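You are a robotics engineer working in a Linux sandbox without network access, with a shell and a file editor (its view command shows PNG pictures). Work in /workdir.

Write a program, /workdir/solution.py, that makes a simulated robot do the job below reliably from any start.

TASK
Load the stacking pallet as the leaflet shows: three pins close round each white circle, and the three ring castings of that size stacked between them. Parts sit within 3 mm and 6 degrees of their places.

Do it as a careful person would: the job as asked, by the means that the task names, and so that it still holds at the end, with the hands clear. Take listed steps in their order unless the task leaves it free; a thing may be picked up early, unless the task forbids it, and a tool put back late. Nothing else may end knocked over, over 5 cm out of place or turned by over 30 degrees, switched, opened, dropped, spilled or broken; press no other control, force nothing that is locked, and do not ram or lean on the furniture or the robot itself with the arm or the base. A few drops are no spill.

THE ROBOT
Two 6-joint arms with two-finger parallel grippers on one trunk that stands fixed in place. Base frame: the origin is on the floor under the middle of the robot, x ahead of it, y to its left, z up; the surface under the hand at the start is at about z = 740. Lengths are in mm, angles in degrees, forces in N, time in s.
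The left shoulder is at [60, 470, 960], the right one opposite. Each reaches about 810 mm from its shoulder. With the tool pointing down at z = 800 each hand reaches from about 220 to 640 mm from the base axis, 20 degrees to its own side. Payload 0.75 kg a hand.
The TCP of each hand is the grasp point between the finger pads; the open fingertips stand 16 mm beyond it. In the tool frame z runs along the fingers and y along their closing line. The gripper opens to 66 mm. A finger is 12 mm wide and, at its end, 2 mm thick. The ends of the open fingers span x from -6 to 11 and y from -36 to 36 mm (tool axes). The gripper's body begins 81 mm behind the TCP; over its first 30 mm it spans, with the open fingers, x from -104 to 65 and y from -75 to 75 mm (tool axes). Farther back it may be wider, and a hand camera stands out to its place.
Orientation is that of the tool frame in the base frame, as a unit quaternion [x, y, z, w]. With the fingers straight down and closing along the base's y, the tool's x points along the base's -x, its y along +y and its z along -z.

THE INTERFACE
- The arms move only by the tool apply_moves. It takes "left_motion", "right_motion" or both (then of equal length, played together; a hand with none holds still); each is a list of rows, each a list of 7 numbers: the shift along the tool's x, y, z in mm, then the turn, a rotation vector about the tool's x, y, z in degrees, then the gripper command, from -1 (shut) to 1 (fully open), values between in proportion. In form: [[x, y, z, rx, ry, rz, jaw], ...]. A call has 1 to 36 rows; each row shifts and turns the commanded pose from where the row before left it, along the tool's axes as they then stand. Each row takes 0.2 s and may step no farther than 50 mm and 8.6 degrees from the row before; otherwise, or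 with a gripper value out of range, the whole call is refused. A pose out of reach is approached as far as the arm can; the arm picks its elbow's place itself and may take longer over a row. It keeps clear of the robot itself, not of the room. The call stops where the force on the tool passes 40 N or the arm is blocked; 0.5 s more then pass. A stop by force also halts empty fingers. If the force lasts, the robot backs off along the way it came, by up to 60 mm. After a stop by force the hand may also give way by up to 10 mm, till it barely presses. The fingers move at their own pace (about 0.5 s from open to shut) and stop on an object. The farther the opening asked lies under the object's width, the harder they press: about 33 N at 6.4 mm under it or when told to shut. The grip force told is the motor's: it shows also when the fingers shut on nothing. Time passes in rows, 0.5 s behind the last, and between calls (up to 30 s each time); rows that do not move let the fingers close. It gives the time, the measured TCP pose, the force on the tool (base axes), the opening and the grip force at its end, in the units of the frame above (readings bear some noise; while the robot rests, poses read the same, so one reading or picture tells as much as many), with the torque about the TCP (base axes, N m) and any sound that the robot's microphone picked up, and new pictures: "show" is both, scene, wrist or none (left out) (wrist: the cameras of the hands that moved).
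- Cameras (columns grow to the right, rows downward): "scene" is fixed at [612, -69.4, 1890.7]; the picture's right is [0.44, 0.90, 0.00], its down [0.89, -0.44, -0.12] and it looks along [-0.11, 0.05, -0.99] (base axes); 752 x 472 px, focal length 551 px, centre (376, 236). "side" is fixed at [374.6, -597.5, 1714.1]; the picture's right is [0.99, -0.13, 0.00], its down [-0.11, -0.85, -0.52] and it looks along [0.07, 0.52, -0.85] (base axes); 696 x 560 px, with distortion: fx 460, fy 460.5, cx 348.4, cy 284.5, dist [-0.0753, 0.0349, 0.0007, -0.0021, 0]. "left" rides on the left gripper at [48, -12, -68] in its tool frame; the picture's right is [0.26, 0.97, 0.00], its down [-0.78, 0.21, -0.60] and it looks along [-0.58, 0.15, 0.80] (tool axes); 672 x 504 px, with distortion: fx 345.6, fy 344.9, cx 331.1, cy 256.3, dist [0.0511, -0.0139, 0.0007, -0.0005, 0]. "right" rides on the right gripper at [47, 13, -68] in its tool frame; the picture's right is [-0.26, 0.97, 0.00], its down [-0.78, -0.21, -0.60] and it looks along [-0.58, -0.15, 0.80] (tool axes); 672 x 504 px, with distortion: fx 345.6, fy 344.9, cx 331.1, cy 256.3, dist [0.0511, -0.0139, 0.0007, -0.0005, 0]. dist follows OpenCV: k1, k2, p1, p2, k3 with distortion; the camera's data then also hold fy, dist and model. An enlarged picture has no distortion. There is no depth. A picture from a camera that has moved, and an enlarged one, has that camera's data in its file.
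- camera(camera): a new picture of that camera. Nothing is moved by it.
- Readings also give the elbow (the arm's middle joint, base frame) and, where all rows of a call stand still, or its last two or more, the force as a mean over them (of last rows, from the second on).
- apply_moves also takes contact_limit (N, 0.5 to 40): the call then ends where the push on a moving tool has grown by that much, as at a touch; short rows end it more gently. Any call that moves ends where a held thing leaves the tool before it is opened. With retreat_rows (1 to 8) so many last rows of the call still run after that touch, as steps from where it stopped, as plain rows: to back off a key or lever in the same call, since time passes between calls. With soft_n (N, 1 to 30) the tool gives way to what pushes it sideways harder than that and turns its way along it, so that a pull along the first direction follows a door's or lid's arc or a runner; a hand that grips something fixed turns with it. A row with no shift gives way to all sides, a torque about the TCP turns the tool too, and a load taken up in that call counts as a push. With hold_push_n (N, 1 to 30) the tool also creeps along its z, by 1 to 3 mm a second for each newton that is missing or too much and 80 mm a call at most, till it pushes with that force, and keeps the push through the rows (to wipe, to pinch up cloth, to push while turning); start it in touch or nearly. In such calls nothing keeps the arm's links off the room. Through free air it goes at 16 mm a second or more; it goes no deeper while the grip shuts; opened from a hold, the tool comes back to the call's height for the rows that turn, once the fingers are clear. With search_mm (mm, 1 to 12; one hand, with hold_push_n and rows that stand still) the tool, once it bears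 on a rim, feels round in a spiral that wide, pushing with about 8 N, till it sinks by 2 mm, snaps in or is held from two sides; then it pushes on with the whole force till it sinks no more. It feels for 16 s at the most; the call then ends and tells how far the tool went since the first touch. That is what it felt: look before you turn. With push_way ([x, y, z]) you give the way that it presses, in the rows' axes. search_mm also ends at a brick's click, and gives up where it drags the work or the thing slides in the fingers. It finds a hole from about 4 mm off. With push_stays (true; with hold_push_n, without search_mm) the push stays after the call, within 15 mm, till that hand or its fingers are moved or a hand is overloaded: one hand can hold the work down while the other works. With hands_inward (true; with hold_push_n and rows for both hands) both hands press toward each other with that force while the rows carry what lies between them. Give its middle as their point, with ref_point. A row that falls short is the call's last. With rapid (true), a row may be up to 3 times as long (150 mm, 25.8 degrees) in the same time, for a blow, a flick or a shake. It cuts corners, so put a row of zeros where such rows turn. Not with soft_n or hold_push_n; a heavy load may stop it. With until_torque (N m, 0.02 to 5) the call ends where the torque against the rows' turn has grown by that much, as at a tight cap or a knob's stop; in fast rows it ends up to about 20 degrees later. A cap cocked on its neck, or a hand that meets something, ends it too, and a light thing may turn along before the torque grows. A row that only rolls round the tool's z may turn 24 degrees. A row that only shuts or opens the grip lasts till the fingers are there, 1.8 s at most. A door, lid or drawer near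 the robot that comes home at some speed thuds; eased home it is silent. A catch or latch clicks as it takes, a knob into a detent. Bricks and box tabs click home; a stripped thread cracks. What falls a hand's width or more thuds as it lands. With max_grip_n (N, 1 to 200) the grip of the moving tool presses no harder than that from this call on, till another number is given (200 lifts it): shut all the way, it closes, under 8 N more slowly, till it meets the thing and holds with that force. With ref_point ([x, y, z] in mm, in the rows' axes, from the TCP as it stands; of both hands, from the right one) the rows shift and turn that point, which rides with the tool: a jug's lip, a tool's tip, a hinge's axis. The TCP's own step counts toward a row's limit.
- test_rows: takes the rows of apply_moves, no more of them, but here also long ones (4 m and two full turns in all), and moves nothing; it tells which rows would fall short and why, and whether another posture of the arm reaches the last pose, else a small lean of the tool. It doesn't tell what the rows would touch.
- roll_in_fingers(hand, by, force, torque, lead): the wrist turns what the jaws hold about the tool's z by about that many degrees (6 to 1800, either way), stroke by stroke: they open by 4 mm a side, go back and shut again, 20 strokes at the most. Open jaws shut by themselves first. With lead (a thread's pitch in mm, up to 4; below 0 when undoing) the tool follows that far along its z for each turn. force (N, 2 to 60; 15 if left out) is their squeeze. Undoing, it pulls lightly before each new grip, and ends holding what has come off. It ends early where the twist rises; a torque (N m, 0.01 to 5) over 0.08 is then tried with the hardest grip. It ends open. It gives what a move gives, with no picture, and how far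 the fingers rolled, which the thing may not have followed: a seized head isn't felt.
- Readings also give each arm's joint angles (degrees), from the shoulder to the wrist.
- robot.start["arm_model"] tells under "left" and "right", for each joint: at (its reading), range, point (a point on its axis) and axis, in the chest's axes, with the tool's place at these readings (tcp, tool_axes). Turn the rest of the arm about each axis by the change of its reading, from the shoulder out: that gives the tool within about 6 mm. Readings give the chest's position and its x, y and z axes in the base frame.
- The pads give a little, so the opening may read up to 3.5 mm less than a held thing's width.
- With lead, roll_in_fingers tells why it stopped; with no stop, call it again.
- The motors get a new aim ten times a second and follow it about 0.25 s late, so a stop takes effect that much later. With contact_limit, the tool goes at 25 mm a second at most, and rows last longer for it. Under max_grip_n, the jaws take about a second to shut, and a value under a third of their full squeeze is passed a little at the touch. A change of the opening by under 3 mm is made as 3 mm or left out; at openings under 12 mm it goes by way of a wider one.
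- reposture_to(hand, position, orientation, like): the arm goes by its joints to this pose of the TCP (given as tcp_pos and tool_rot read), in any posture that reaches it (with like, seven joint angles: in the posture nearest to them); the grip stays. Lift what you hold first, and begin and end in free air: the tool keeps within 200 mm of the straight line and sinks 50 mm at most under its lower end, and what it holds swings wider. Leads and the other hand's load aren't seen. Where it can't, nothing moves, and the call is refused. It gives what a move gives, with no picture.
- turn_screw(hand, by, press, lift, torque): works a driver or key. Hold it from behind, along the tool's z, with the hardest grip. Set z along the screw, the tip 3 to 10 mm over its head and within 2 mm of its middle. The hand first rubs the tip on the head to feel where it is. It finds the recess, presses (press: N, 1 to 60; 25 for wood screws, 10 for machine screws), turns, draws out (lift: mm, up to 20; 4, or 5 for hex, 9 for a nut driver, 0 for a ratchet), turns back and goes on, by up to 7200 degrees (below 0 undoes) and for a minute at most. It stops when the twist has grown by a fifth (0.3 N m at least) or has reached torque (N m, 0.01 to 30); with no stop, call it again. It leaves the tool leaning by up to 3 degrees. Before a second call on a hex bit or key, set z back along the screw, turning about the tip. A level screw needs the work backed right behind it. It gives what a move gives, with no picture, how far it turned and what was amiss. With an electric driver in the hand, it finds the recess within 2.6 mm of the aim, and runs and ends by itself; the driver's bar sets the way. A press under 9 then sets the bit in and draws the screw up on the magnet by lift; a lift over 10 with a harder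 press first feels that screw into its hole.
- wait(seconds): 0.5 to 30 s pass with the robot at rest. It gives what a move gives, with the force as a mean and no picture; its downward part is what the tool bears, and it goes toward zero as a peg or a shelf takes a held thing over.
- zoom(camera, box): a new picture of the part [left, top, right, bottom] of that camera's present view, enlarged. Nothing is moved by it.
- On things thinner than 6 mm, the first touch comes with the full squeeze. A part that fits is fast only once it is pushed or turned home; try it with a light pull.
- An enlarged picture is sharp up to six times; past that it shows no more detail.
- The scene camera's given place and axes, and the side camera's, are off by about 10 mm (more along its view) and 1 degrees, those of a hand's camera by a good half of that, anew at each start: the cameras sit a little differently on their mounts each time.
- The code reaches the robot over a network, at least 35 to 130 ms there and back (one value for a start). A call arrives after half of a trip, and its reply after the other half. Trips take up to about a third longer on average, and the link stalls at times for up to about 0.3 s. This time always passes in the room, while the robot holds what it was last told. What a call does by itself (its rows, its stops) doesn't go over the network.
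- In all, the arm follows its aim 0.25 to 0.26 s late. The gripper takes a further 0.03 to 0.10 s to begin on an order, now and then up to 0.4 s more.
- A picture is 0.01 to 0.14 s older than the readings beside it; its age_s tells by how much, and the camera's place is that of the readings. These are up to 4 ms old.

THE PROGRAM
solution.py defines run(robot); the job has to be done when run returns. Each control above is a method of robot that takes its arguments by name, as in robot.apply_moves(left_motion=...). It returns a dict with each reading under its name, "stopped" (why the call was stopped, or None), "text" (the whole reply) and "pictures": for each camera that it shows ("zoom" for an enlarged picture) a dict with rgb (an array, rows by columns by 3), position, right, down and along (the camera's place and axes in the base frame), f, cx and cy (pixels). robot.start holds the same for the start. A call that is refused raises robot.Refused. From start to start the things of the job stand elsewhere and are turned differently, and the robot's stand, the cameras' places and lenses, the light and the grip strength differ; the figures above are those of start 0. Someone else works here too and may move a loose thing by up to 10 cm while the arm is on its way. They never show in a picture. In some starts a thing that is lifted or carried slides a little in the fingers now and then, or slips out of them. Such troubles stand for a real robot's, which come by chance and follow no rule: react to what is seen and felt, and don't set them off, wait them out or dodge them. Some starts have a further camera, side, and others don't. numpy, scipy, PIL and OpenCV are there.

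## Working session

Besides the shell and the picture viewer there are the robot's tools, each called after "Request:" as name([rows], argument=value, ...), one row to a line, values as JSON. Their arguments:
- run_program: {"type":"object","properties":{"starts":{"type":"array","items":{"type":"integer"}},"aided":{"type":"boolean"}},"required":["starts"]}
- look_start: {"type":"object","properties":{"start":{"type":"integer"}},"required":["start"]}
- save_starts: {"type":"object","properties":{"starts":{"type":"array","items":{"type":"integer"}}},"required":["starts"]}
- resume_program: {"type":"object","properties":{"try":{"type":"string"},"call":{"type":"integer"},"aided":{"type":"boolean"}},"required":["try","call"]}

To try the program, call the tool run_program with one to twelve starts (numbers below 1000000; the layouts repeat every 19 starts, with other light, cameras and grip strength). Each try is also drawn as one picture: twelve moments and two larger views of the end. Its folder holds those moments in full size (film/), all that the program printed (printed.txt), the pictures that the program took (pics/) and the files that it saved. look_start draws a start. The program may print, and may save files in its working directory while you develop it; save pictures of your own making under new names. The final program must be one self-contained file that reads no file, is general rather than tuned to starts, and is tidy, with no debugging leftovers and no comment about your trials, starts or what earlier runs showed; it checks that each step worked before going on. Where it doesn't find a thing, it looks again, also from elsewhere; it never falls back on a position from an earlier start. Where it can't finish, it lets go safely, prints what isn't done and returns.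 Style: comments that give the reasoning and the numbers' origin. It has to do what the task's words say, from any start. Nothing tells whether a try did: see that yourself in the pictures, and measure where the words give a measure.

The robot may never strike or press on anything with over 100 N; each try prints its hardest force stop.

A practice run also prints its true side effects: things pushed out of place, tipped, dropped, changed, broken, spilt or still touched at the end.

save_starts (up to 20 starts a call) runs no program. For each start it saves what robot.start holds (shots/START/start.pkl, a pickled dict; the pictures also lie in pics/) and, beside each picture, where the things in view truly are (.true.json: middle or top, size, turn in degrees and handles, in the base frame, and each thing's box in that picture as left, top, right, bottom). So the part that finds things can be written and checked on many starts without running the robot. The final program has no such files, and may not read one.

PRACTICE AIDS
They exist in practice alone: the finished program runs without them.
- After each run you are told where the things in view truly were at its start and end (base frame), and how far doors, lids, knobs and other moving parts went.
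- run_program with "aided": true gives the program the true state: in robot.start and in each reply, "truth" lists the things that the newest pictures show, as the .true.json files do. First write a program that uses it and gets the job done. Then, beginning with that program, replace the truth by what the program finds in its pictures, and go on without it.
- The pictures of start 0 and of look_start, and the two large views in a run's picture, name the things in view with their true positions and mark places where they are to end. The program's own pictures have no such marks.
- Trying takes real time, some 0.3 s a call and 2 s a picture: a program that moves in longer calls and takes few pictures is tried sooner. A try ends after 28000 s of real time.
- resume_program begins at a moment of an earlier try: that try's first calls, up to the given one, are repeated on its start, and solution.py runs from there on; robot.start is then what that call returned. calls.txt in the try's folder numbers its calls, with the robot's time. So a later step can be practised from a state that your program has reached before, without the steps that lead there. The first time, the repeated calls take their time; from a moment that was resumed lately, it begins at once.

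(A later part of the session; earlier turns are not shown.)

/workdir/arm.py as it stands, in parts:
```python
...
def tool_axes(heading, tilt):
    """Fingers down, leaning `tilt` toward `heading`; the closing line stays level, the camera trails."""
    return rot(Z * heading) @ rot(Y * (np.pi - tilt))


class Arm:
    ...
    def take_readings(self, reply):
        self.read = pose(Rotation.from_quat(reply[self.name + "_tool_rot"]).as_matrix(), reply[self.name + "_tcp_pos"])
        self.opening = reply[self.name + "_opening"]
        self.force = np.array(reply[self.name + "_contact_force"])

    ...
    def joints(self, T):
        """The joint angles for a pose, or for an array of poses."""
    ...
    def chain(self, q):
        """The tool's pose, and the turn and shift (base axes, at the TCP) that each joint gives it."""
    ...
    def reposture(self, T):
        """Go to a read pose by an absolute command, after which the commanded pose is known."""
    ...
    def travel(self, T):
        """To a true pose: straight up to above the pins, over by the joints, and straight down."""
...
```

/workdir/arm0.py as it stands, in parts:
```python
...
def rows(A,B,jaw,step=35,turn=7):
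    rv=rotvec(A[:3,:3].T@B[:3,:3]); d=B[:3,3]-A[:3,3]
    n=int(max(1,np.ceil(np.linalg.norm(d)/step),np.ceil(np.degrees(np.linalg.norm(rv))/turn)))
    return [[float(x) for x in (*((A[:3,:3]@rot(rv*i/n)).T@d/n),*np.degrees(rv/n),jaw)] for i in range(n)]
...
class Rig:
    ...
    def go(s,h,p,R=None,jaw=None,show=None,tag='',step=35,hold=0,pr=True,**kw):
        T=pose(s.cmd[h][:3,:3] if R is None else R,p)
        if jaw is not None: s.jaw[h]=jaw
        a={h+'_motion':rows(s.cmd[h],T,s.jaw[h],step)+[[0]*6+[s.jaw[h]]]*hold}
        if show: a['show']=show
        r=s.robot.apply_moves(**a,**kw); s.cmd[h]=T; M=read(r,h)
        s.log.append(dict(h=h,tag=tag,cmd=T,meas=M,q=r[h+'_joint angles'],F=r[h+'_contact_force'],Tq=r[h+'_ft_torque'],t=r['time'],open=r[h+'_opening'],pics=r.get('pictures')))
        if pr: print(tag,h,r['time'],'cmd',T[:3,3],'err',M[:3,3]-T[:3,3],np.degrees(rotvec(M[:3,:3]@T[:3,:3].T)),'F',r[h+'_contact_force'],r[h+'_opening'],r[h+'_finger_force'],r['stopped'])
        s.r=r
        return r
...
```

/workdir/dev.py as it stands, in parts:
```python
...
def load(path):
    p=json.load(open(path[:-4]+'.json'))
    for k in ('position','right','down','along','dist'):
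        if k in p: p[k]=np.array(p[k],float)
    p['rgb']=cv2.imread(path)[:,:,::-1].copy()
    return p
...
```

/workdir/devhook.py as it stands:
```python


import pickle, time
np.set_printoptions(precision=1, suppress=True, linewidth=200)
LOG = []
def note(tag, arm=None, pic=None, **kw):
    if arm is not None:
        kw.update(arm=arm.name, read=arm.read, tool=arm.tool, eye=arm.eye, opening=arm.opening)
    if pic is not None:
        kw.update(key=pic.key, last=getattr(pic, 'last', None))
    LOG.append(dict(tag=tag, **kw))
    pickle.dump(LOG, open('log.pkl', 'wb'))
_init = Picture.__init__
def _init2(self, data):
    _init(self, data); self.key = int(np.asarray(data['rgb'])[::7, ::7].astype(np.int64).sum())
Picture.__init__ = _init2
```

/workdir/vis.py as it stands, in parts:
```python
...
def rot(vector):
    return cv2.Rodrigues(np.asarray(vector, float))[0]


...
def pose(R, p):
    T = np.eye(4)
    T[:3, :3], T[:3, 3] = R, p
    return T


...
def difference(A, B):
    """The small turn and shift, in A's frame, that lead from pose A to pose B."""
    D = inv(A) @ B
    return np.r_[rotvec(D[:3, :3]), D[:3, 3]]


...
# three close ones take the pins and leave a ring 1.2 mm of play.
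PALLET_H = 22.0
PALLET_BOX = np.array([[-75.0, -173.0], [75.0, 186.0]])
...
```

Request:
run_program(starts=[0])

```text
start 0: the program ran to its end; ended at 339 s after 190 calls; force stops 0; side effects: none; picture: runs/008_start0/film.png
truly, at the start (base frame, mm): locating pin middle [330.0, -163.0, 781.0], turned -77.0 degrees; locating pin middle [340.0, -206.0, 781.0], turned -77.0 degrees; locating pin middle [350.0, -249.0, 781.0], turned -77.0 degrees; locating pin middle [373.0, -153.0, 781.0], turned -77.0 degrees; locating pin middle [383.0, -196.0, 781.0], turned -77.0 degrees; locating pin middle [393.0, -239.0, 781.0], turned -77.0 degrees; locating pin middle [416.0, -143.0, 781.0], turned -77.0 degrees; locating pin middle [426.0, -186.0, 781.0], turned -77.0 degrees; locating pin middle [436.0, -229.0, 781.0], turned -77.0 degrees; large ring casting middle [441.0, 275.0, 748.0], turned -93.0 degrees; large ring casting middle [592.0, 445.0, 748.0], turned 88.0 degrees; large ring casting middle [407.0, -435.0, 748.0], turned -32.0 degrees; medium ring casting middle [383.0, 384.0, 748.0], turned -121.0 degrees; medium ring casting middle [582.0, 312.0, 748.0], turned -65.0 degrees; medium ring casting middle [659.0, -397.0, 748.0], turned -22.0 degrees; small ring casting middle [709.0, 407.0, 748.0], turned -93.0 degrees
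truly, at the end (base frame, mm): locating pin middle [498.0, -44.0, 784.0], turned -10.0 degrees; locating pin middle [347.0, -219.0, 781.0], turned -61.0 degrees; locating pin middle [658.0, 30.0, 747.0], turned -58.0 degrees; locating pin middle [372.0, -162.0, 781.0], turned -65.0 degrees; locating pin middle [388.0, -202.0, 781.0], turned -66.0 degrees; locating pin middle [497.0, 33.0, 784.0], turned -107.0 degrees; locating pin middle [414.0, -145.0, 781.0], turned -68.0 degrees; locating pin middle [429.0, -186.0, 781.0], turned -72.0 degrees; locating pin middle [445.0, -227.0, 781.0], turned -74.0 degrees; large ring casting middle [441.0, 275.0, 748.0], turned -93.0 degrees; large ring casting middle [592.0, 445.0, 748.0], turned 88.0 degrees; large ring casting middle [407.0, -435.0, 748.0], turned -32.0 degrees; medium ring casting middle [521.0, -7.0, 804.0], turned 119.0 degrees; medium ring casting middle [525.0, -10.0, 772.0], turned -15.0 degrees; medium ring casting middle [523.0, -1.0, 788.0], turned -6.0 degrees; small ring casting middle [709.0, 407.0, 748.0], turned -93.0 degrees
-0. ]
   settle 2.2 2.7 0.6
   settle 1.2 -0.3 0.3
   settle 1.0 -0.4 0.4
  closed 15.0 33.2 [0.3 1.3 0.1] [-3.5  0.1  3.6]
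  lifted 15.0 [ 7.5 -0.1 -8.6]
put Site(kind='stack', at=(1, 0)) Stance(cost=np.float64(1.6112328230882604), heading=np.float64(-0.3178536662693229), drop=np.float64(5.351512186249238))
  pallet True 145 0.94 [ 0.3 -0.4 -0.6] [-1.5 -2.1 -1.1]
  pallet True 52 0.88 [-0.  0.  0.] [ 0.1  0.1 -0.2]
   settle 1.9 2.8 0.5
   settle 3.7 -4.0 0.8
   settle 3.2 1.5 0.6
   settle 3.3 -4.0 1.0
   settle 2.3 0.7 0.7
   settle 2.6 -0.8 0.6
  in? [7.1 8.7 1.3] [-3.2  4.7 -0.1] 14.8
route [np.float64(1.2)] 1.2 0.5 s
pick medium ring Site(kind='mat', at=(np.float64(653.838964338053), np.float64(-396.68772084312195))) right tilt 33 Stance(cost=np.float64(0.054393233331030764), heading=np.float64(-0.5054852378514463), drop=np.float64(0.0))
  ring 84 0.94 [ 0.  0. -0.] [ 1.7  1.4 -0.1]
  ring 58 0.73 [-0. -0.  0.] [0.2 0.  0. ]
   settle 0.3 0.8 0.0
  closed 13.5 32.7 [-1.  -1.3  0.3] [-1.6 -1.   2.2]
  lifted 13.5 [ 6.2  0.7 -6.6]
put Site(kind='stack', at=(1, 1)) Stance(cost=np.float64(0.9023536662924292), heading=np.float64(1.0754796460902258), drop=np.float64(0.9374335851908882))
  pallet True 107 0.86 [-0.   0.  -0.2] [-0.3 -0.2 -0.5]
  pallet True 84 0.88 [-0.  -0.  -0.1] [-0.1 -0.5  0.1]
   settle 1.9 -0.6 0.4
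   settle 1.5 0.5 0.1
   settle 1.1 -0.1 0.3
   settle 1.2 1.0 0.3
   settle 0.8 -0.4 0.3
   settle 1.3 -1.1 0.2
  in? [2.  2.1 0.8] [-1.4 -2.2  4.3] 13.1
route [np.float64(2.9)] 2.9 0.3 s
pick medium ring Site(kind='mat', at=(np.float64(377.69207669463844), np.float64(384.4603727238665))) left tilt 30 Stance(cost=np.float64(1.3712691782470334), heading=np.float64(0.6445555089180315), drop=np.float64(0.0))
  ring 84 0.93 [-0.  -0.1  0. ] [ 0.7  3.6 -0.1]
  ring 53 0.66 [ 0.1 -0.1 -0. ] [-0.1 -0.   0.1]
   settle 6.5 2.4 0.8
   settle 3.7 -0.3 0.9
   settle 6.2 2.3 1.3
   settle 5.9 -0.3 1.2
   settle 4.9 -0.6 1.0
   settle 1.2 -0.9 0.7
  closed 13.5 32.8 [-0.5 -5.3 -0.1] [-3.5  3.5  5. ]
  lifted 13.5 [ 3.8 -2.6 -7.9]
put Site(kind='stack', at=(1, 2)) Stance(cost=np.float64(1.3126420848763793), heading=np.float64(-1.2254248773063743), drop=np.float64(0.0))
  pallet True 91 0.92 [-0.1 -0.1  0.4] [ 0.5  0.4 -0.3]
  pallet True 79 0.93 [-0. -0.  0.] [-0.2  0.  -0.2]
   settle 1.1 -1.7 0.3
   settle 2.7 4.1 0.5
   settle 1.2 -2.7 0.3
   settle 2.1 1.0 0.6
   settle 2.1 -2.6 0.2
   settle 1.8 1.5 0.2
  in? [ 1.1 -1.9  0.3] [-0.1 -0.2 -0.8] 13.5
```

```bash
cd /workdir; head -100 runs/008_start0/printed.txt | cut -c1-200
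```

```text
first right 1.0 308 0.91
first left 0.96 383 0.92
18
route [np.float64(3.0)] 3.0 1.1 s
pick pin Site(kind='block', at=0) right tilt 36 Stance(cost=np.float64(1.3091553512654819), heading=np.float64(1.427988947049891), drop=np.float64(0.0))
  block 57 0.93 [-0.  -0.1  1.5] [-0.6 -2.  -0.2]
  block 38 1.0 [ 0.  -0.1 -0. ] [-0.1  0.1 -0.1]
   settle 1.4 -0.4 0.4
   settle 7.0 5.9 1.3
   settle 8.9 -5.7 1.3
   settle 7.3 6.5 1.3
   settle 6.4 -5.6 1.3
   settle 7.4 6.1 1.3
  closed 12.9 33.2 [-0.5 -0.1  0.2] [-1.1  0.  -0.4]
  lifted 12.7 [-0.7  1.  -4.4]
put Site(kind='pallet', at=3) Stance(cost=np.float64(1.3586998977598088), heading=np.float64(0.6102942114565724), drop=np.float64(0.0))
  pallet True 142 0.9 [-0.2 -0.2 -0. ] [-0.7  0.9  0.4]
  pallet True 104 0.93 [ 0.  -0.  -0.1] [0.9 0.  0.3]
   settle 0.7 0.4 0.2
   settle 2.8 0.0 0.8
   settle 0.4 0.4 0.1
  in? [ 9.6 19.7  2.5] [ 0.9 -2.  13.3] 12.7
route [np.float64(1.4)] 1.4 0.3 s
pick pin Site(kind='block', at=3) right tilt 33 Stance(cost=np.float64(0.38407826228969033), heading=np.float64(1.442690003510633), drop=np.float64(0.0))
  block 52 1.0 [ 0.1 -0.1 -0.6] [-0.9 -5.7 -0.1]
  block 33 1.0 [-0.   0.1 -0. ] [-0.1 -0.1 -0.1]
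   settle 3.3 -1.5 0.8
   settle 9.1 7.3 1.7
   settle 8.4 -5.0 1.7
   settle 6.5 5.4 1.5
   settle 7.5 -5.3 1.6
   settle 6.2 4.9 1.7
  closed 12.7 32.8 [-1.2 -0.6 -0.2] [0.6 0.4 0.1]
  lifted 12.7 [-0.8 -0.2 -5.1]
put Site(kind='pallet', at=4) Stance(cost=np.float64(0.7026392178395323), heading=np.float64(0.7207449920037021), drop=np.float64(0.0))
  pallet True 241 0.92 [ 0.2 -0.4 -0. ] [ 1.  -0.   0.2]
  pallet True 187 0.93 [-0.   0.1 -0. ] [-0.2  0.2 -0. ]
   settle 2.2 -1.0 0.3
   settle 1.2 2.9 0.4
   settle 0.7 -0.9 0.4
   settle 2.0 0.4 0.4
   settle 2.6 2.3 0.5
   settle 0.4 -0.7 0.5
  in? [6.6 7.6 1.1] [-0.9 -0.1  4.6] 12.7
route [np.float64(0.3)] 0.3 0.4 s
pick pin Site(kind='block', at=2) right tilt 24 Stance(cost=np.float64(0.13219147117527874), heading=np.float64(-0.2755892254861284), drop=np.float64(0.0))
  block 74 0.97 [-0.1  0.  -1.1] [ 3.  -2.8 -0.2]
  block 68 1.0 [-0.  -0.  -0.1] [0.1 0.  0.1]
   settle 0.8 1.8 0.4
  closed 12.7 33.2 [ 0.   0.3 -0. ] [-0.7 -1.   3.5]
  lifted 12.7 [ 0.6  0.2 -4.2]
put Site(kind='pallet', at=5) Stance(cost=np.float64(0.037065198889570446), heading=np.float64(0.6385484271890602), drop=np.float64(0.0))
  pallet True 376 0.92 [ 0.2 -0.1  0.1] [-0.1 -0.1  0.4]
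  pallet True 225 0.89 [-0.1  0.  -0.1] [-0.2  0.   0.2]
   settle 1.2 -2.0 0.6
   settle 1.6 0.8 0.3
   settle 3.3 3.1 0.6
   settle 4.4 -3.2 0.9
   settle 5.4 7.5 1.3
   settle 5.3 -3.0 1.3
  in? [3.5 2.  1.1] [-3.8 -4.   9.8] 12.7
route [np.float64(2.0)] 2.0 1.0 s
pick medium ring Site(kind='mat', at=(np.float64(577.5752491529314), np.float64(313.8597714326826))) left tilt 39 Stance(cost=np.float64(0.07581663416051548), heading=np.float64(-1.0609389199907757), 
  ring 70 0.95 [ 0. -0. -0.] [-0.5 -2.9 -0.1]
  ring 53 0.78 [-0.1 -0.  -0. ] [ 0.   0.2 -0. ]
   settle 2.2 2.7 0.6
   settle 1.2 -0.3 0.3
   settle 1.0 -0.4 0.4
  closed 15.0 33.2 [0.3 1.3 0.1] [-3.5  0.1  3.6]
  lifted 15.0 [ 7.5 -0.1 -8.6]
put Site(kind='stack', at=(1, 0)) Stance(cost=np.float64(1.6112328230882604), heading=np.float64(-0.3178536662693229), drop=np.float64(5.351512186249238))
  pallet True 145 0.94 [ 0.3 -0.4 -0.6] [-1.5 -2.1 -1.1]
  pallet True 52 0.88 [-0.  0.  0.] [ 0.1  0.1 -0.2]
   settle 1.9 2.8 0.5
   settle 3.7 -4.0 0.8
   settle 3.2 1.5 0.6
   settle 3.3 -4.0 1.0
   settle 2.3 0.7 0.7
   settle 2.6 -0.8 0.6
  in? [7.1 8.7 1.3] [-3.2  4.7 -0.1] 14.8
route [np.float64(1.2)] 1.2 0.5 s
pick medium ring Site(kind='mat', at=(np.float64(653.838964338053), np.float64(-396.68772084312195))) right tilt 33 Stance(cost=np.float64(0.054393233331030764), heading=np.float64(-0.5054852378514463
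  ring 84 0.94 [ 0.  0. -0.] [ 1.7  1.4 -0.1]
  ring 58 0.73 [-0. -0.  0.] [0.2 0.  0. ]
   settle 0.3 0.8 0.0
  closed 13.5 32.7 [-1.  -1.3  0.3] [-1.6 -1.   2.2]
  lifted 13.5 [ 6.2  0.7 -6.6]
put Site(kind='stack', at=(1, 1)) Stance(cost=np.float64(0.9023536662924292), heading=np.float64(1.0754796460902258), drop=np.float64(0.9374335851908882))
  pallet True 107 0.86 [-0.   0.  -0.2] [-0.3 -0.2 -0.5]
  pallet True 84 0.88 [-0.  -0.  -0.1] [-0.1 -0.5  0.1]
   settle 1.9 -0.6 0.4
   settle 1.5 0.5 0.1
   settle 1.1 -0.1 0.3
   settle 1.2 1.0 0.3
   settle 0.8 -0.4 0.3
   settle 1.3 -1.1 0.2
  in? [2.  2.1 0.8] [-1.4 -2.2  4.3] 13.1
route [np.float64(2.9)] 2.9 0.3 s
pick medium ring Site(kind='mat', at=(np.float64(377.69207669463844), np.float64(384.4603727238665))) left tilt 30 Stance(cost=np.float64(1.3712691782470334), heading=np.float64(0.6445555089180315), d
  ring 84 0.93 [-0.  -0.1  0. ] [ 0.7  3.6 -0.1]
```

View /workdir/runs/008_start0/film.png

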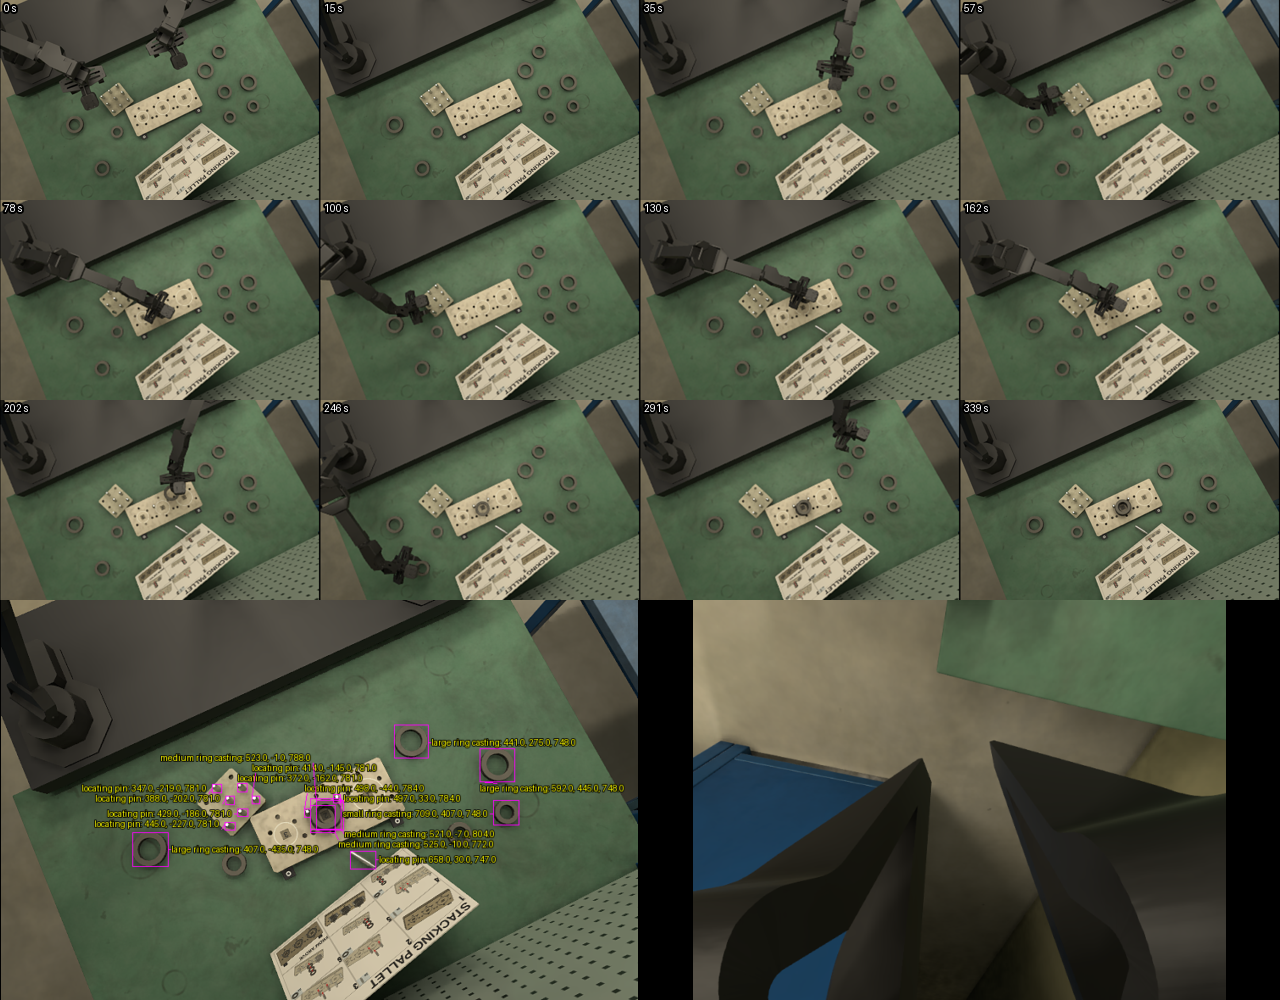

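```bash
cd /workdir; sed -i 's/^PALLET_H = 22.0/PALLET_H = 24.0/' vis.py
cat > exp.py <<'EOF'
def run(robot):
    arms = [Arm(robot, 'left'), Arm(robot, 'right')]
    for a in arms: a.reposture(a.read)
    rec = []
    def go(qs, n, tag, rest=0):
        m = {}
        for a, q in zip(arms, qs):
            q0 = a.joints(a.aim); rows = []
            for k in range(1, n + 1):
                aim = a.chain(q0 + (q - q0) * k / n)[0]; s = difference(a.aim, aim); a.aim = aim
                rows.append([*map(float, s[3:]), *map(float, np.degrees(s[:3])), 1.0])
            m[a.name + '_motion'] = rows + [[0, 0, 0, 0, 0, 0, 1.0]] * rest
        r = robot.apply_moves(**m)
        for a in arms: a.take_readings(r)
        rec.append(dict(tag=tag, t=r['time'], aim=[a.joints(a.aim) for a in arms], q=[a.joints(a.read) for a in arms], F=[a.force for a in arms], cut=r['stopped'] or 'short' in r['text']))
    for p, (r, tilt, off) in enumerate([(300, 0, 0), (370, 30, 60), (400, 15, 0), (480, 0, 20), (550, 5, 0), (540, 33, -40), (620, 25, 0), (690, 39, 0), (420, 33, -60)]):
        for a in arms:
            b = a.outward * -0.3
            a.travel(pose(tool_axes(b + np.radians(off), np.radians(tilt)), a.shoulder * [1, 1, 0] + rot(Z * b) @ X * r + Z * 890))
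        base = [a.joints(a.aim) for a in arms]
        for sign in (np.array([1, 1, -1, 1, 1, 1]), np.array([1, 1, 1, 1, -1, 1])):
            at = lambda d: [b + np.radians(d) * sign for b in base]
            go(at(-2.0), 5, (p, 'pre')); go(at(2.0), 10, (p, 'up')); go(at(2.0), 1, (p, 'still')); go(at(2.0), 8, (p, 'still2'))
            for d in np.arange(1.7, -1.1, -0.3): go(at(d), 1, (p, 'step'))
            go(at(-2.0), 5, (p, 'down')); go(at(0.6), 1, (p, 'jump')); go(at(0.6), 3, (p, 'still'))
    pickle.dump(rec, open('rec.pkl', 'wb'))
EOF
cat vis.py arm.py plan.py devhook.py exp.py > solution.py
```

```text
(no output)
```

Request:
run_program(starts=[0,6])

```text
start 0: the program crashed; ended at 231 s after 181 calls; force stops 0; side effects: none; picture: runs/009_start0/film.png
truly, at the start (base frame, mm): locating pin middle [330.0, -163.0, 781.0], turned -77.0 degrees; locating pin middle [340.0, -206.0, 781.0], turned -77.0 degrees; locating pin middle [350.0, -249.0, 781.0], turned -77.0 degrees; locating pin middle [373.0, -153.0, 781.0], turned -77.0 degrees; locating pin middle [383.0, -196.0, 781.0], turned -77.0 degrees; locating pin middle [393.0, -239.0, 781.0], turned -77.0 degrees; locating pin middle [416.0, -143.0, 781.0], turned -77.0 degrees; locating pin middle [426.0, -186.0, 781.0], turned -77.0 degrees; locating pin middle [436.0, -229.0, 781.0], turned -77.0 degrees; large ring casting middle [441.0, 275.0, 748.0], turned -93.0 degrees; large ring casting middle [592.0, 445.0, 748.0], turned 88.0 degrees; large ring casting middle [407.0, -435.0, 748.0], turned -32.0 degrees; medium ring casting middle [383.0, 384.0, 748.0], turned -121.0 degrees; medium ring casting middle [582.0, 312.0, 748.0], turned -65.0 degrees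; medium ring casting middle [659.0, -397.0, 748.0], turned -22.0 degrees; small ring casting middle [709.0, 407.0, 748.0], turned -93.0 degrees
truly, at the end (base frame, mm): locating pin middle [330.0, -163.0, 781.0], turned -77.0 degrees; locating pin middle [340.0, -206.0, 781.0], turned -77.0 degrees; locating pin middle [350.0, -249.0, 781.0], turned -77.0 degrees; locating pin middle [373.0, -153.0, 781.0], turned -77.0 degrees; locating pin middle [383.0, -196.0, 781.0], turned -77.0 degrees; locating pin middle [393.0, -239.0, 781.0], turned -77.0 degrees; locating pin middle [416.0, -143.0, 781.0], turned -77.0 degrees; locating pin middle [426.0, -186.0, 781.0], turned -77.0 degrees; locating pin middle [436.0, -229.0, 781.0], turned -77.0 degrees; large ring casting middle [441.0, 275.0, 748.0], turned -93.0 degrees; large ring casting middle [592.0, 445.0, 748.0], turned 88.0 degrees; large ring casting middle [407.0, -435.0, 748.0], turned -32.0 degrees; medium ring casting middle [383.0, 384.0, 748.0], turned -121.0 degrees; medium ring casting middle [582.0, 312.0, 748.0], turned -65.0 degrees; medium ring casting middle [659.0, -397.0, 748.0], turned -22.0 degrees; small ring casting middle [709.0, 407.0, 748.0], turned -93.0 degrees
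Traceback (most recent call last):
  File "solution.py", line 991, in run
    go(at(-2.0), 5, (p, 'down')); go(at(0.6), 1, (p, 'jump')); go(at(0.6), 3, (p, 'still'))
                                  ~~^^^^^^^^^^^^^^^^^^^^^^^^^
  File "solution.py", line 979, in go
    r = robot.apply_moves(**m)
Refused: row 1 steps farther than a row can; nothing moved

start 6: the program crashed; ended at 234 s after 181 calls; force stops 0; side effects: none; picture: runs/009_start6/film.png
truly, at the start (base frame, mm): locating pin middle [357.0, -230.0, 781.0], turned -92.0 degrees; locating pin middle [356.0, -274.0, 781.0], turned -92.0 degrees; locating pin middle [355.0, -318.0, 781.0], turned -92.0 degrees; locating pin middle [401.0, -231.0, 781.0], turned -92.0 degrees; locating pin middle [400.0, -275.0, 781.0], turned -92.0 degrees; locating pin middle [399.0, -319.0, 781.0], turned -92.0 degrees; locating pin middle [445.0, -232.0, 781.0], turned -92.0 degrees; locating pin middle [444.0, -276.0, 781.0], turned -92.0 degrees; locating pin middle [443.0, -320.0, 781.0], turned -92.0 degrees; large ring casting middle [394.0, 152.0, 748.0], turned -64.0 degrees; large ring casting middle [576.0, 432.0, 748.0], turned -65.0 degrees; large ring casting middle [423.0, -435.0, 748.0], turned 77.0 degrees; medium ring casting middle [449.0, 295.0, 748.0], turned -78.0 degrees; medium ring casting middle [571.0, 300.0, 748.0], turned 155.0 degrees; medium ring casting middle [568.0, -412.0, 748.0], turned -23.0 degrees; small ring casting middle [730.0, 366.0, 748.0], turned -27.0 degrees
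truly, at the end (base frame, mm): locating pin middle [357.0, -230.0, 781.0], turned -92.0 degrees; locating pin middle [356.0, -274.0, 781.0], turned -92.0 degrees; locating pin middle [355.0, -318.0, 781.0], turned -92.0 degrees; locating pin middle [401.0, -231.0, 781.0], turned -92.0 degrees; locating pin middle [400.0, -275.0, 781.0], turned -92.0 degrees; locating pin middle [399.0, -319.0, 781.0], turned -92.0 degrees; locating pin middle [445.0, -232.0, 781.0], turned -92.0 degrees; locating pin middle [444.0, -276.0, 781.0], turned -92.0 degrees; locating pin middle [443.0, -320.0, 781.0], turned -92.0 degrees; large ring casting middle [394.0, 152.0, 748.0], turned -64.0 degrees; large ring casting middle [576.0, 432.0, 748.0], turned -65.0 degrees; large ring casting middle [423.0, -435.0, 748.0], turned 77.0 degrees; medium ring casting middle [449.0, 295.0, 748.0], turned -78.0 degrees; medium ring casting middle [571.0, 300.0, 748.0], turned 155.0 degrees; medium ring casting middle [568.0, -412.0, 748.0], turned -23.0 degrees; small ring casting middle [730.0, 366.0, 748.0], turned -27.0 degrees
Traceback (most recent call last):
  File "solution.py", line 991, in run
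    go(at(-2.0), 5, (p, 'down')); go(at(0.6), 1, (p, 'jump')); go(at(0.6), 3, (p, 'still'))
                                  ~~^^^^^^^^^^^^^^^^^^^^^^^^^
  File "solution.py", line 979, in go
    r = robot.apply_moves(**m)
Refused: row 1 steps farther than a row can; nothing moved
```

```bash
cd /workdir; sed -i "s/go(at(0.6), 1, (p, 'jump'))/go(at(0.2), 2, (p, 'jump'))/; s/go(at(0.6), 3, (p, 'still'))/go(at(0.2), 3, (p, 'still'))/; s/^    pickle.dump(rec/        pickle.dump(rec/" exp.py; cat vis.py arm.py plan.py devhook.py exp.py > solution.py
```

```text
(no output)
```

Request:
run_program(starts=[6])

```text
start 6: the program ran to its end; ended at 426 s after 326 calls; force stops 0; side effects: none; picture: runs/010_start6/film.png
truly, at the start (base frame, mm): locating pin middle [357.0, -230.0, 781.0], turned -92.0 degrees; locating pin middle [356.0, -274.0, 781.0], turned -92.0 degrees; locating pin middle [355.0, -318.0, 781.0], turned -92.0 degrees; locating pin middle [401.0, -231.0, 781.0], turned -92.0 degrees; locating pin middle [400.0, -275.0, 781.0], turned -92.0 degrees; locating pin middle [399.0, -319.0, 781.0], turned -92.0 degrees; locating pin middle [445.0, -232.0, 781.0], turned -92.0 degrees; locating pin middle [444.0, -276.0, 781.0], turned -92.0 degrees; locating pin middle [443.0, -320.0, 781.0], turned -92.0 degrees; large ring casting middle [394.0, 152.0, 748.0], turned -64.0 degrees; large ring casting middle [576.0, 432.0, 748.0], turned -65.0 degrees; large ring casting middle [423.0, -435.0, 748.0], turned 77.0 degrees; medium ring casting middle [449.0, 295.0, 748.0], turned -78.0 degrees; medium ring casting middle [571.0, 300.0, 748.0], turned 155.0 degrees; medium ring casting middle [568.0, -412.0, 748.0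], turned -23.0 degrees; small ring casting middle [730.0, 366.0, 748.0], turned -27.0 degrees
truly, at the end (base frame, mm): locating pin middle [357.0, -230.0, 781.0], turned -92.0 degrees; locating pin middle [356.0, -274.0, 781.0], turned -92.0 degrees; locating pin middle [355.0, -318.0, 781.0], turned -92.0 degrees; locating pin middle [401.0, -231.0, 781.0], turned -92.0 degrees; locating pin middle [400.0, -275.0, 781.0], turned -92.0 degrees; locating pin middle [399.0, -319.0, 781.0], turned -92.0 degrees; locating pin middle [445.0, -232.0, 781.0], turned -92.0 degrees; locating pin middle [444.0, -276.0, 781.0], turned -92.0 degrees; locating pin middle [443.0, -320.0, 781.0], turned -92.0 degrees; large ring casting middle [394.0, 152.0, 748.0], turned -64.0 degrees; large ring casting middle [576.0, 432.0, 748.0], turned -65.0 degrees; large ring casting middle [423.0, -435.0, 748.0], turned 77.0 degrees; medium ring casting middle [449.0, 295.0, 748.0], turned -78.0 degrees; medium ring casting middle [571.0, 300.0, 748.0], turned 155.0 degrees; medium ring casting middle [568.0, -412.0, 748.0], turned -23.0 degrees; small ring casting middle [730.0, 366.0, 748.0], turned -27.0 degrees
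```

```bash
cd /workdir; cat > t3.py <<'EOF'
from dev import *
R=pickle.load(open('runs/010_start6/rec.pkl','rb'))
print(any(r['cut'] for r in R))
for p,arm in ((1,1),(6,1)):
    print('posture',p)
    rr=[r for r in R if r['tag'][0]==p]
    base=rr[0]['q'][arm]
    print(np.degrees(base))
    for r in rr[:17]:
        print('%-6s'%r['tag'][1],np.degrees(r['aim'][arm]-r['q'][arm]),np.degrees(r['q'][arm]-base))
print('edges')
for arm in (0,1):
  for p in range(9):
    rr=[r for r in R if r['tag'][0]==p]
    lead=lambda r:np.degrees(r['aim'][arm]-r['q'][arm])
    up=lead(rr[17+3]); dn=lead(rr[17+14]); sg=np.array([1,1,1,1,-1,1])
    print(arm,p,np.degrees(rr[17]['q'][arm]).round(0),'half',(up-dn)/2*sg,'mid',(up+dn)/2)
EOF
python3 t3.py
```

```text
False
posture 1
[   0.07   18.25  110.67   37.3    48.35 -103.16]
pre    [-0.33 -1.48  0.05 -0.13 -0.13  0.09] [0. 0. 0. 0. 0. 0.]
up     [ 0.19 -0.28 -0.85  0.57  0.19  0.04] [ 3.48  2.81 -3.1   3.3   3.68  4.06]
still  [ 0.19 -0.22 -0.86  0.38  0.12  0.04] [ 3.48  2.74 -3.09  3.49  3.75  4.06]
still2 [ 0.16 -0.24 -0.78  0.4   0.09 -0.04] [ 3.51  2.76 -3.17  3.46  3.78  4.13]
step   [-0.12 -0.55 -0.49  0.33 -0.23 -0.2 ] [ 3.48  2.77 -3.16  3.24  3.8   4.  ]
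step   [-0.25 -0.87 -0.18  0.24 -0.27  0.02] [ 3.32  2.79 -3.17  3.02  3.54  3.48]
step   [-0.43 -1.11  0.04  0.55 -0.12 -0.25] [ 3.2   2.73 -3.09  2.42  3.1   3.45]
step   [-0.28 -1.28 -0.13  0.21  0.04 -0.19] [ 2.75  2.6  -2.62  2.46  2.63  3.08]
step   [-0.4  -1.42  0.14  0.45 -0.15 -0.51] [ 2.57  2.44 -2.59  1.91  2.52  3.1 ]
step   [-0.14 -1.42  0.07 -0.1  -0.22  0.18] [ 2.    2.15 -2.23  2.17  2.29  2.11]
step   [-0.31 -1.32  0.04  0.17 -0.23 -0.14] [ 1.88  1.74 -1.89  1.6   2.    2.14]
step   [-0.04 -1.33 -0.17 -0.04 -0.19  0.21] [ 1.31  1.45 -1.38  1.5   1.67  1.48]
step   [-0.36 -1.31 -0.01  0.35 -0.17 -0.18] [ 1.32  1.13 -1.24  0.82  1.34  1.57]
step   [-0.14 -1.25 -0.12  0.17 -0.27 -0.22] [ 0.81  0.77 -0.83  0.7   1.14  1.32]
down   [-0.52 -1.26 -0.02  0.29 -0.13 -0.49] [ 0.19 -0.21  0.07 -0.42  0.01  0.59]
jump   [ 0.12 -0.11 -0.87  0.56  0.23 -0.06] [ 1.75  0.84 -1.28  1.51  1.84  2.36]
still  [ 0.17 -0.32 -0.62  0.36 -0.14  0.09] [ 1.7   1.04 -1.53  1.71  2.22  2.2 ]
posture 6
[15.32 52.83 51.78 -2.54 49.34 -1.31]
pre    [-0.44 -2.19  0.03  0.12 -0.3  -0.57] [0. 0. 0. 0. 0. 0.]
up     [ 0.26 -0.86 -0.44  0.39 -0.49 -0.15] [ 3.3   2.67 -3.52  3.73  4.19  3.58]
still  [ 0.29 -1.   -0.17  0.24 -0.59 -0.06] [ 3.27  2.82 -3.79  3.88  4.29  3.49]
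still2 [ 0.26 -0.97 -0.25  0.28 -0.44 -0.11] [ 3.3   2.78 -3.71  3.84  4.14  3.54]
step   [-0.05 -1.28 -0.05  0.02 -0.17 -0.18] [ 3.31  2.79 -3.62  3.8   3.57  3.31]
step   [-0.38 -1.68  0.46  0.07 -0.77 -0.43] [ 3.33  2.89 -3.83  3.46  3.87  3.26]
step   [-0.34 -1.92 -0.25 -0.25 -0.02 -0.37] [ 3.    2.83 -2.82  3.47  2.82  2.9 ]
step   [-0.44 -2.22  0.04 -0.12 -0.41 -0.55] [ 2.8   2.83 -2.81  3.04  2.9   2.78]
step   [-0.59 -2.37  0.24  0.31 -0.62 -0.67] [ 2.65  2.68 -2.7   2.32  2.82  2.59]
step   [-0.41 -2.31  0.09  0.16 -0.3  -0.54] [ 2.17  2.32 -2.25  2.17  2.19  2.17]
step   [-0.21 -2.44  0.28 -0.24 -0.56 -0.29] [ 1.67  2.15 -2.15  2.26  2.16  1.62]
step   [-0.44 -2.47  0.41  0.13 -0.7  -0.58] [ 1.6   1.88 -1.98  1.59  2.    1.61]
step   [-0.41 -2.22 -0.31 -0.06  0.04 -0.71] [ 1.26  1.33 -0.96  1.48  0.95  1.44]
step   [-0.42 -2.38  0.1   0.02 -0.46 -0.66] [ 0.98  1.2  -1.07  1.11  1.15  1.09]
down   [-0.45 -2.64  0.57  0.1  -0.75 -0.69] [ 0.01  0.45 -0.54  0.02  0.45  0.12]
jump   [ 0.19 -0.37 -1.39  0.12  0.52  0.48] [ 1.57  0.38 -0.77  2.21  1.38  1.15]
still  [ 0.17 -0.52 -1.1   0.14  0.24  0.31] [ 1.59  0.53 -1.07  2.18  1.66  1.31]
edges
0 0 [-19.   8. 114.  -2.  57.  -2.] half [ 0.32  0.53  0.36  0.15 -0.03  0.17] mid [-0.1  -0.69 -0.43  0.07 -0.13 -0.18]
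0 1 [ -34.   18.  107.   37.   52. -102.] half [ 0.44  0.53  0.36 -0.07  0.15  0.51] mid [-0.   -0.91 -0.37  0.19 -0.14 -0.11]
0 2 [-19.  17. 103.  -2.  43.  -2.] half [ 0.26  0.58  0.3   0.18 -0.02  0.05] mid [ 0.09 -0.95 -0.57 -0.23 -0.18  0.21]
0 3 [-19.  40.  68.  -2.  73. -22.] half [0.39 0.72 0.35 0.02 0.07 0.42] mid [-0.04 -1.07 -1.05 -0.05  0.28 -0.1 ]
0 4 [-19.  51.  49.  -1.  75.  -1.] half [0.29 0.6  0.56 0.12 0.02 0.25] mid [ 0.04 -1.35 -0.72 -0.12  0.04  0.11]
0 5 [-10.  38.  77. -37.  46.  68.] half [ 0.22  0.59  0.41  0.16  0.06 -0.  ] mid [ 0.01 -1.17 -0.76 -0.26  0.18 -0.17]
0 6 [-19.  53.  48.  -2.  54.  -2.] half [ 0.16  0.84  0.44  0.35  0.06 -0.09] mid [-0.   -1.5  -0.45  0.08 -0.25  0.11]
0 7 [-19.  61.  38.  -2.  41.  -2.] half [ 0.3   0.84  0.55  0.06 -0.05  0.23] mid [ 0.01 -1.46 -0.73 -0.1  -0.35 -0.27]
0 8 [ -4.  24.  99. -44.  54.  99.] half [0.36 0.59 0.47 0.19 0.04 0.13] mid [ 0.07 -0.79 -0.65 -0.42  0.09  0.17]
1 0 [ 15.   8. 114.  -2.  57.  -2.] half [ 0.34  0.5   0.27  0.05 -0.13  0.3 ] mid [-0.01 -0.71 -0.4   0.06 -0.04  0.19]
1 1 [   0.   18.  108.   37.   52. -103.] half [ 0.3   0.6   0.28 -0.05 -0.08  0.45] mid [-0.04 -0.82 -0.57  0.2   0.03 -0.01]
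1 2 [ 16.  18. 103.  -2.  43.  -1.] half [ 0.2   0.56  0.36  0.46 -0.11 -0.08] mid [-0.05 -0.83 -0.46  0.25 -0.26 -0.42]
1 3 [ 15.  40.  67.  -2.  73. -21.] half [ 0.27  0.75  0.34  0.24 -0.05  0.31] mid [-0.06 -1.22 -0.43  0.14 -0.13 -0.24]
1 4 [16. 51. 48. -2. 75. -1.] half [ 0.3   0.9   0.21  0.26 -0.08  0.32] mid [-0.09 -1.36 -0.57  0.18 -0.08 -0.36]
1 5 [ 24.  37.  77. -37.  47.  68.] half [ 0.36  0.61  0.32  0.09 -0.05 -0.  ] mid [-0.07 -1.25 -0.34 -0.22 -0.29 -0.04]
1 6 [15. 53. 48. -3. 54. -1.] half [ 0.3   0.86  0.21  0.36 -0.09 -0.01] mid [-0.17 -1.47 -0.25  0.24 -0.29 -0.27]
1 7 [15. 62. 37. -1. 41. -3.] half [ 0.26  1.   -0.07  0.1  -0.36 -0.02] mid [-0.21 -1.46 -0.62  0.38 -0.33 -0.32]
1 8 [ 30.  24. 100. -43.  54.  99.] half [0.33 0.56 0.47 0.09 0.15 0.24] mid [-0.29 -0.97 -0.27 -0.29 -0.3  -0.05]
```

```bash
cd /workdir; cat > exp.py <<'EOF'
def run(robot):
    arms = [Arm(robot, 'left'), Arm(robot, 'right')]
    for a in arms: a.reposture(a.read)
    rec = []
    def go(qs, n, tag, rest=0):
        m = {}
        for a, q in zip(arms, qs):
            q0 = a.joints(a.aim); rows = []
            for k in range(1, n + 1):
                aim = a.chain(q0 + (q - q0) * k / n)[0]; s = difference(a.aim, aim); a.aim = aim
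                rows.append([*map(float, s[3:]), *map(float, np.degrees(s[:3])), 1.0])
            m[a.name + '_motion'] = rows + [[0, 0, 0, 0, 0, 0, 1.0]] * rest
        r = robot.apply_moves(**m)
        for a in arms: a.take_readings(r)
        rec.append(dict(tag=tag, t=r['time'], aim=[a.joints(a.aim) for a in arms], q=[a.joints(a.read) for a in arms], j=[r[a.name + '_joint angles'] for a in arms], read=[a.read for a in arms], aimT=[a.aim for a in arms], F=[a.force for a in arms], cut=r['stopped'] or 'short' in r['text']))
    for a, (r, tilt, off) in zip(arms, [(370, 30, 60), (620, 25, 0)]):
        b = a.outward * -0.3
        a.travel(pose(tool_axes(b + np.radians(off), np.radians(tilt)), a.shoulder * [1, 1, 0] + rot(Z * b) @ X * r + Z * 890))
    base = [a.joints(a.aim) for a in arms]
    for j in range(6):
        at = lambda d: [b + np.radians(d) * np.eye(6)[j] for b in base]
        go(at(-1.5), 3, (j, 'pre')); go(at(1.5), 5, (j, 'up')); go(at(1.5), 3, (j, 'still'))
        for d in np.arange(1.35, -1.0 if j in (1, 2) else -0.3, -0.15): go(at(d), 1, (j, 'step'))
        go(at(0), 2, (j, 'back'))
    pickle.dump(rec, open('rec.pkl', 'wb'))
EOF
cat vis.py arm.py plan.py devhook.py exp.py > solution.py
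```

```text
(no output)
```

Request:
run_program(starts=[6])

```text
start 6: the program ran to its end; ended at 105 s after 108 calls; force stops 0; side effects: none; picture: runs/011_start6/film.png
truly, at the start (base frame, mm): locating pin middle [357.0, -230.0, 781.0], turned -92.0 degrees; locating pin middle [356.0, -274.0, 781.0], turned -92.0 degrees; locating pin middle [355.0, -318.0, 781.0], turned -92.0 degrees; locating pin middle [401.0, -231.0, 781.0], turned -92.0 degrees; locating pin middle [400.0, -275.0, 781.0], turned -92.0 degrees; locating pin middle [399.0, -319.0, 781.0], turned -92.0 degrees; locating pin middle [445.0, -232.0, 781.0], turned -92.0 degrees; locating pin middle [444.0, -276.0, 781.0], turned -92.0 degrees; locating pin middle [443.0, -320.0, 781.0], turned -92.0 degrees; large ring casting middle [394.0, 152.0, 748.0], turned -64.0 degrees; large ring casting middle [576.0, 432.0, 748.0], turned -65.0 degrees; large ring casting middle [423.0, -435.0, 748.0], turned 77.0 degrees; medium ring casting middle [449.0, 295.0, 748.0], turned -78.0 degrees; medium ring casting middle [571.0, 300.0, 748.0], turned 155.0 degrees; medium ring casting middle [568.0, -412.0, 748.0], turned -23.0 degrees; small ring casting middle [730.0, 366.0, 748.0], turned -27.0 degrees
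truly, at the end (base frame, mm): locating pin middle [357.0, -230.0, 781.0], turned -92.0 degrees; locating pin middle [356.0, -274.0, 781.0], turned -92.0 degrees; locating pin middle [355.0, -318.0, 781.0], turned -92.0 degrees; locating pin middle [401.0, -231.0, 781.0], turned -92.0 degrees; locating pin middle [400.0, -275.0, 781.0], turned -92.0 degrees; locating pin middle [399.0, -319.0, 781.0], turned -92.0 degrees; locating pin middle [445.0, -232.0, 781.0], turned -92.0 degrees; locating pin middle [444.0, -276.0, 781.0], turned -92.0 degrees; locating pin middle [443.0, -320.0, 781.0], turned -92.0 degrees; large ring casting middle [394.0, 152.0, 748.0], turned -64.0 degrees; large ring casting middle [576.0, 432.0, 748.0], turned -65.0 degrees; large ring casting middle [423.0, -435.0, 748.0], turned 77.0 degrees; medium ring casting middle [449.0, 295.0, 748.0], turned -78.0 degrees; medium ring casting middle [571.0, 300.0, 748.0], turned 155.0 degrees; medium ring casting middle [568.0, -412.0, 748.0], turned -23.0 degrees; small ring casting middle [730.0, 366.0, 748.0], turned -27.0 degrees
```

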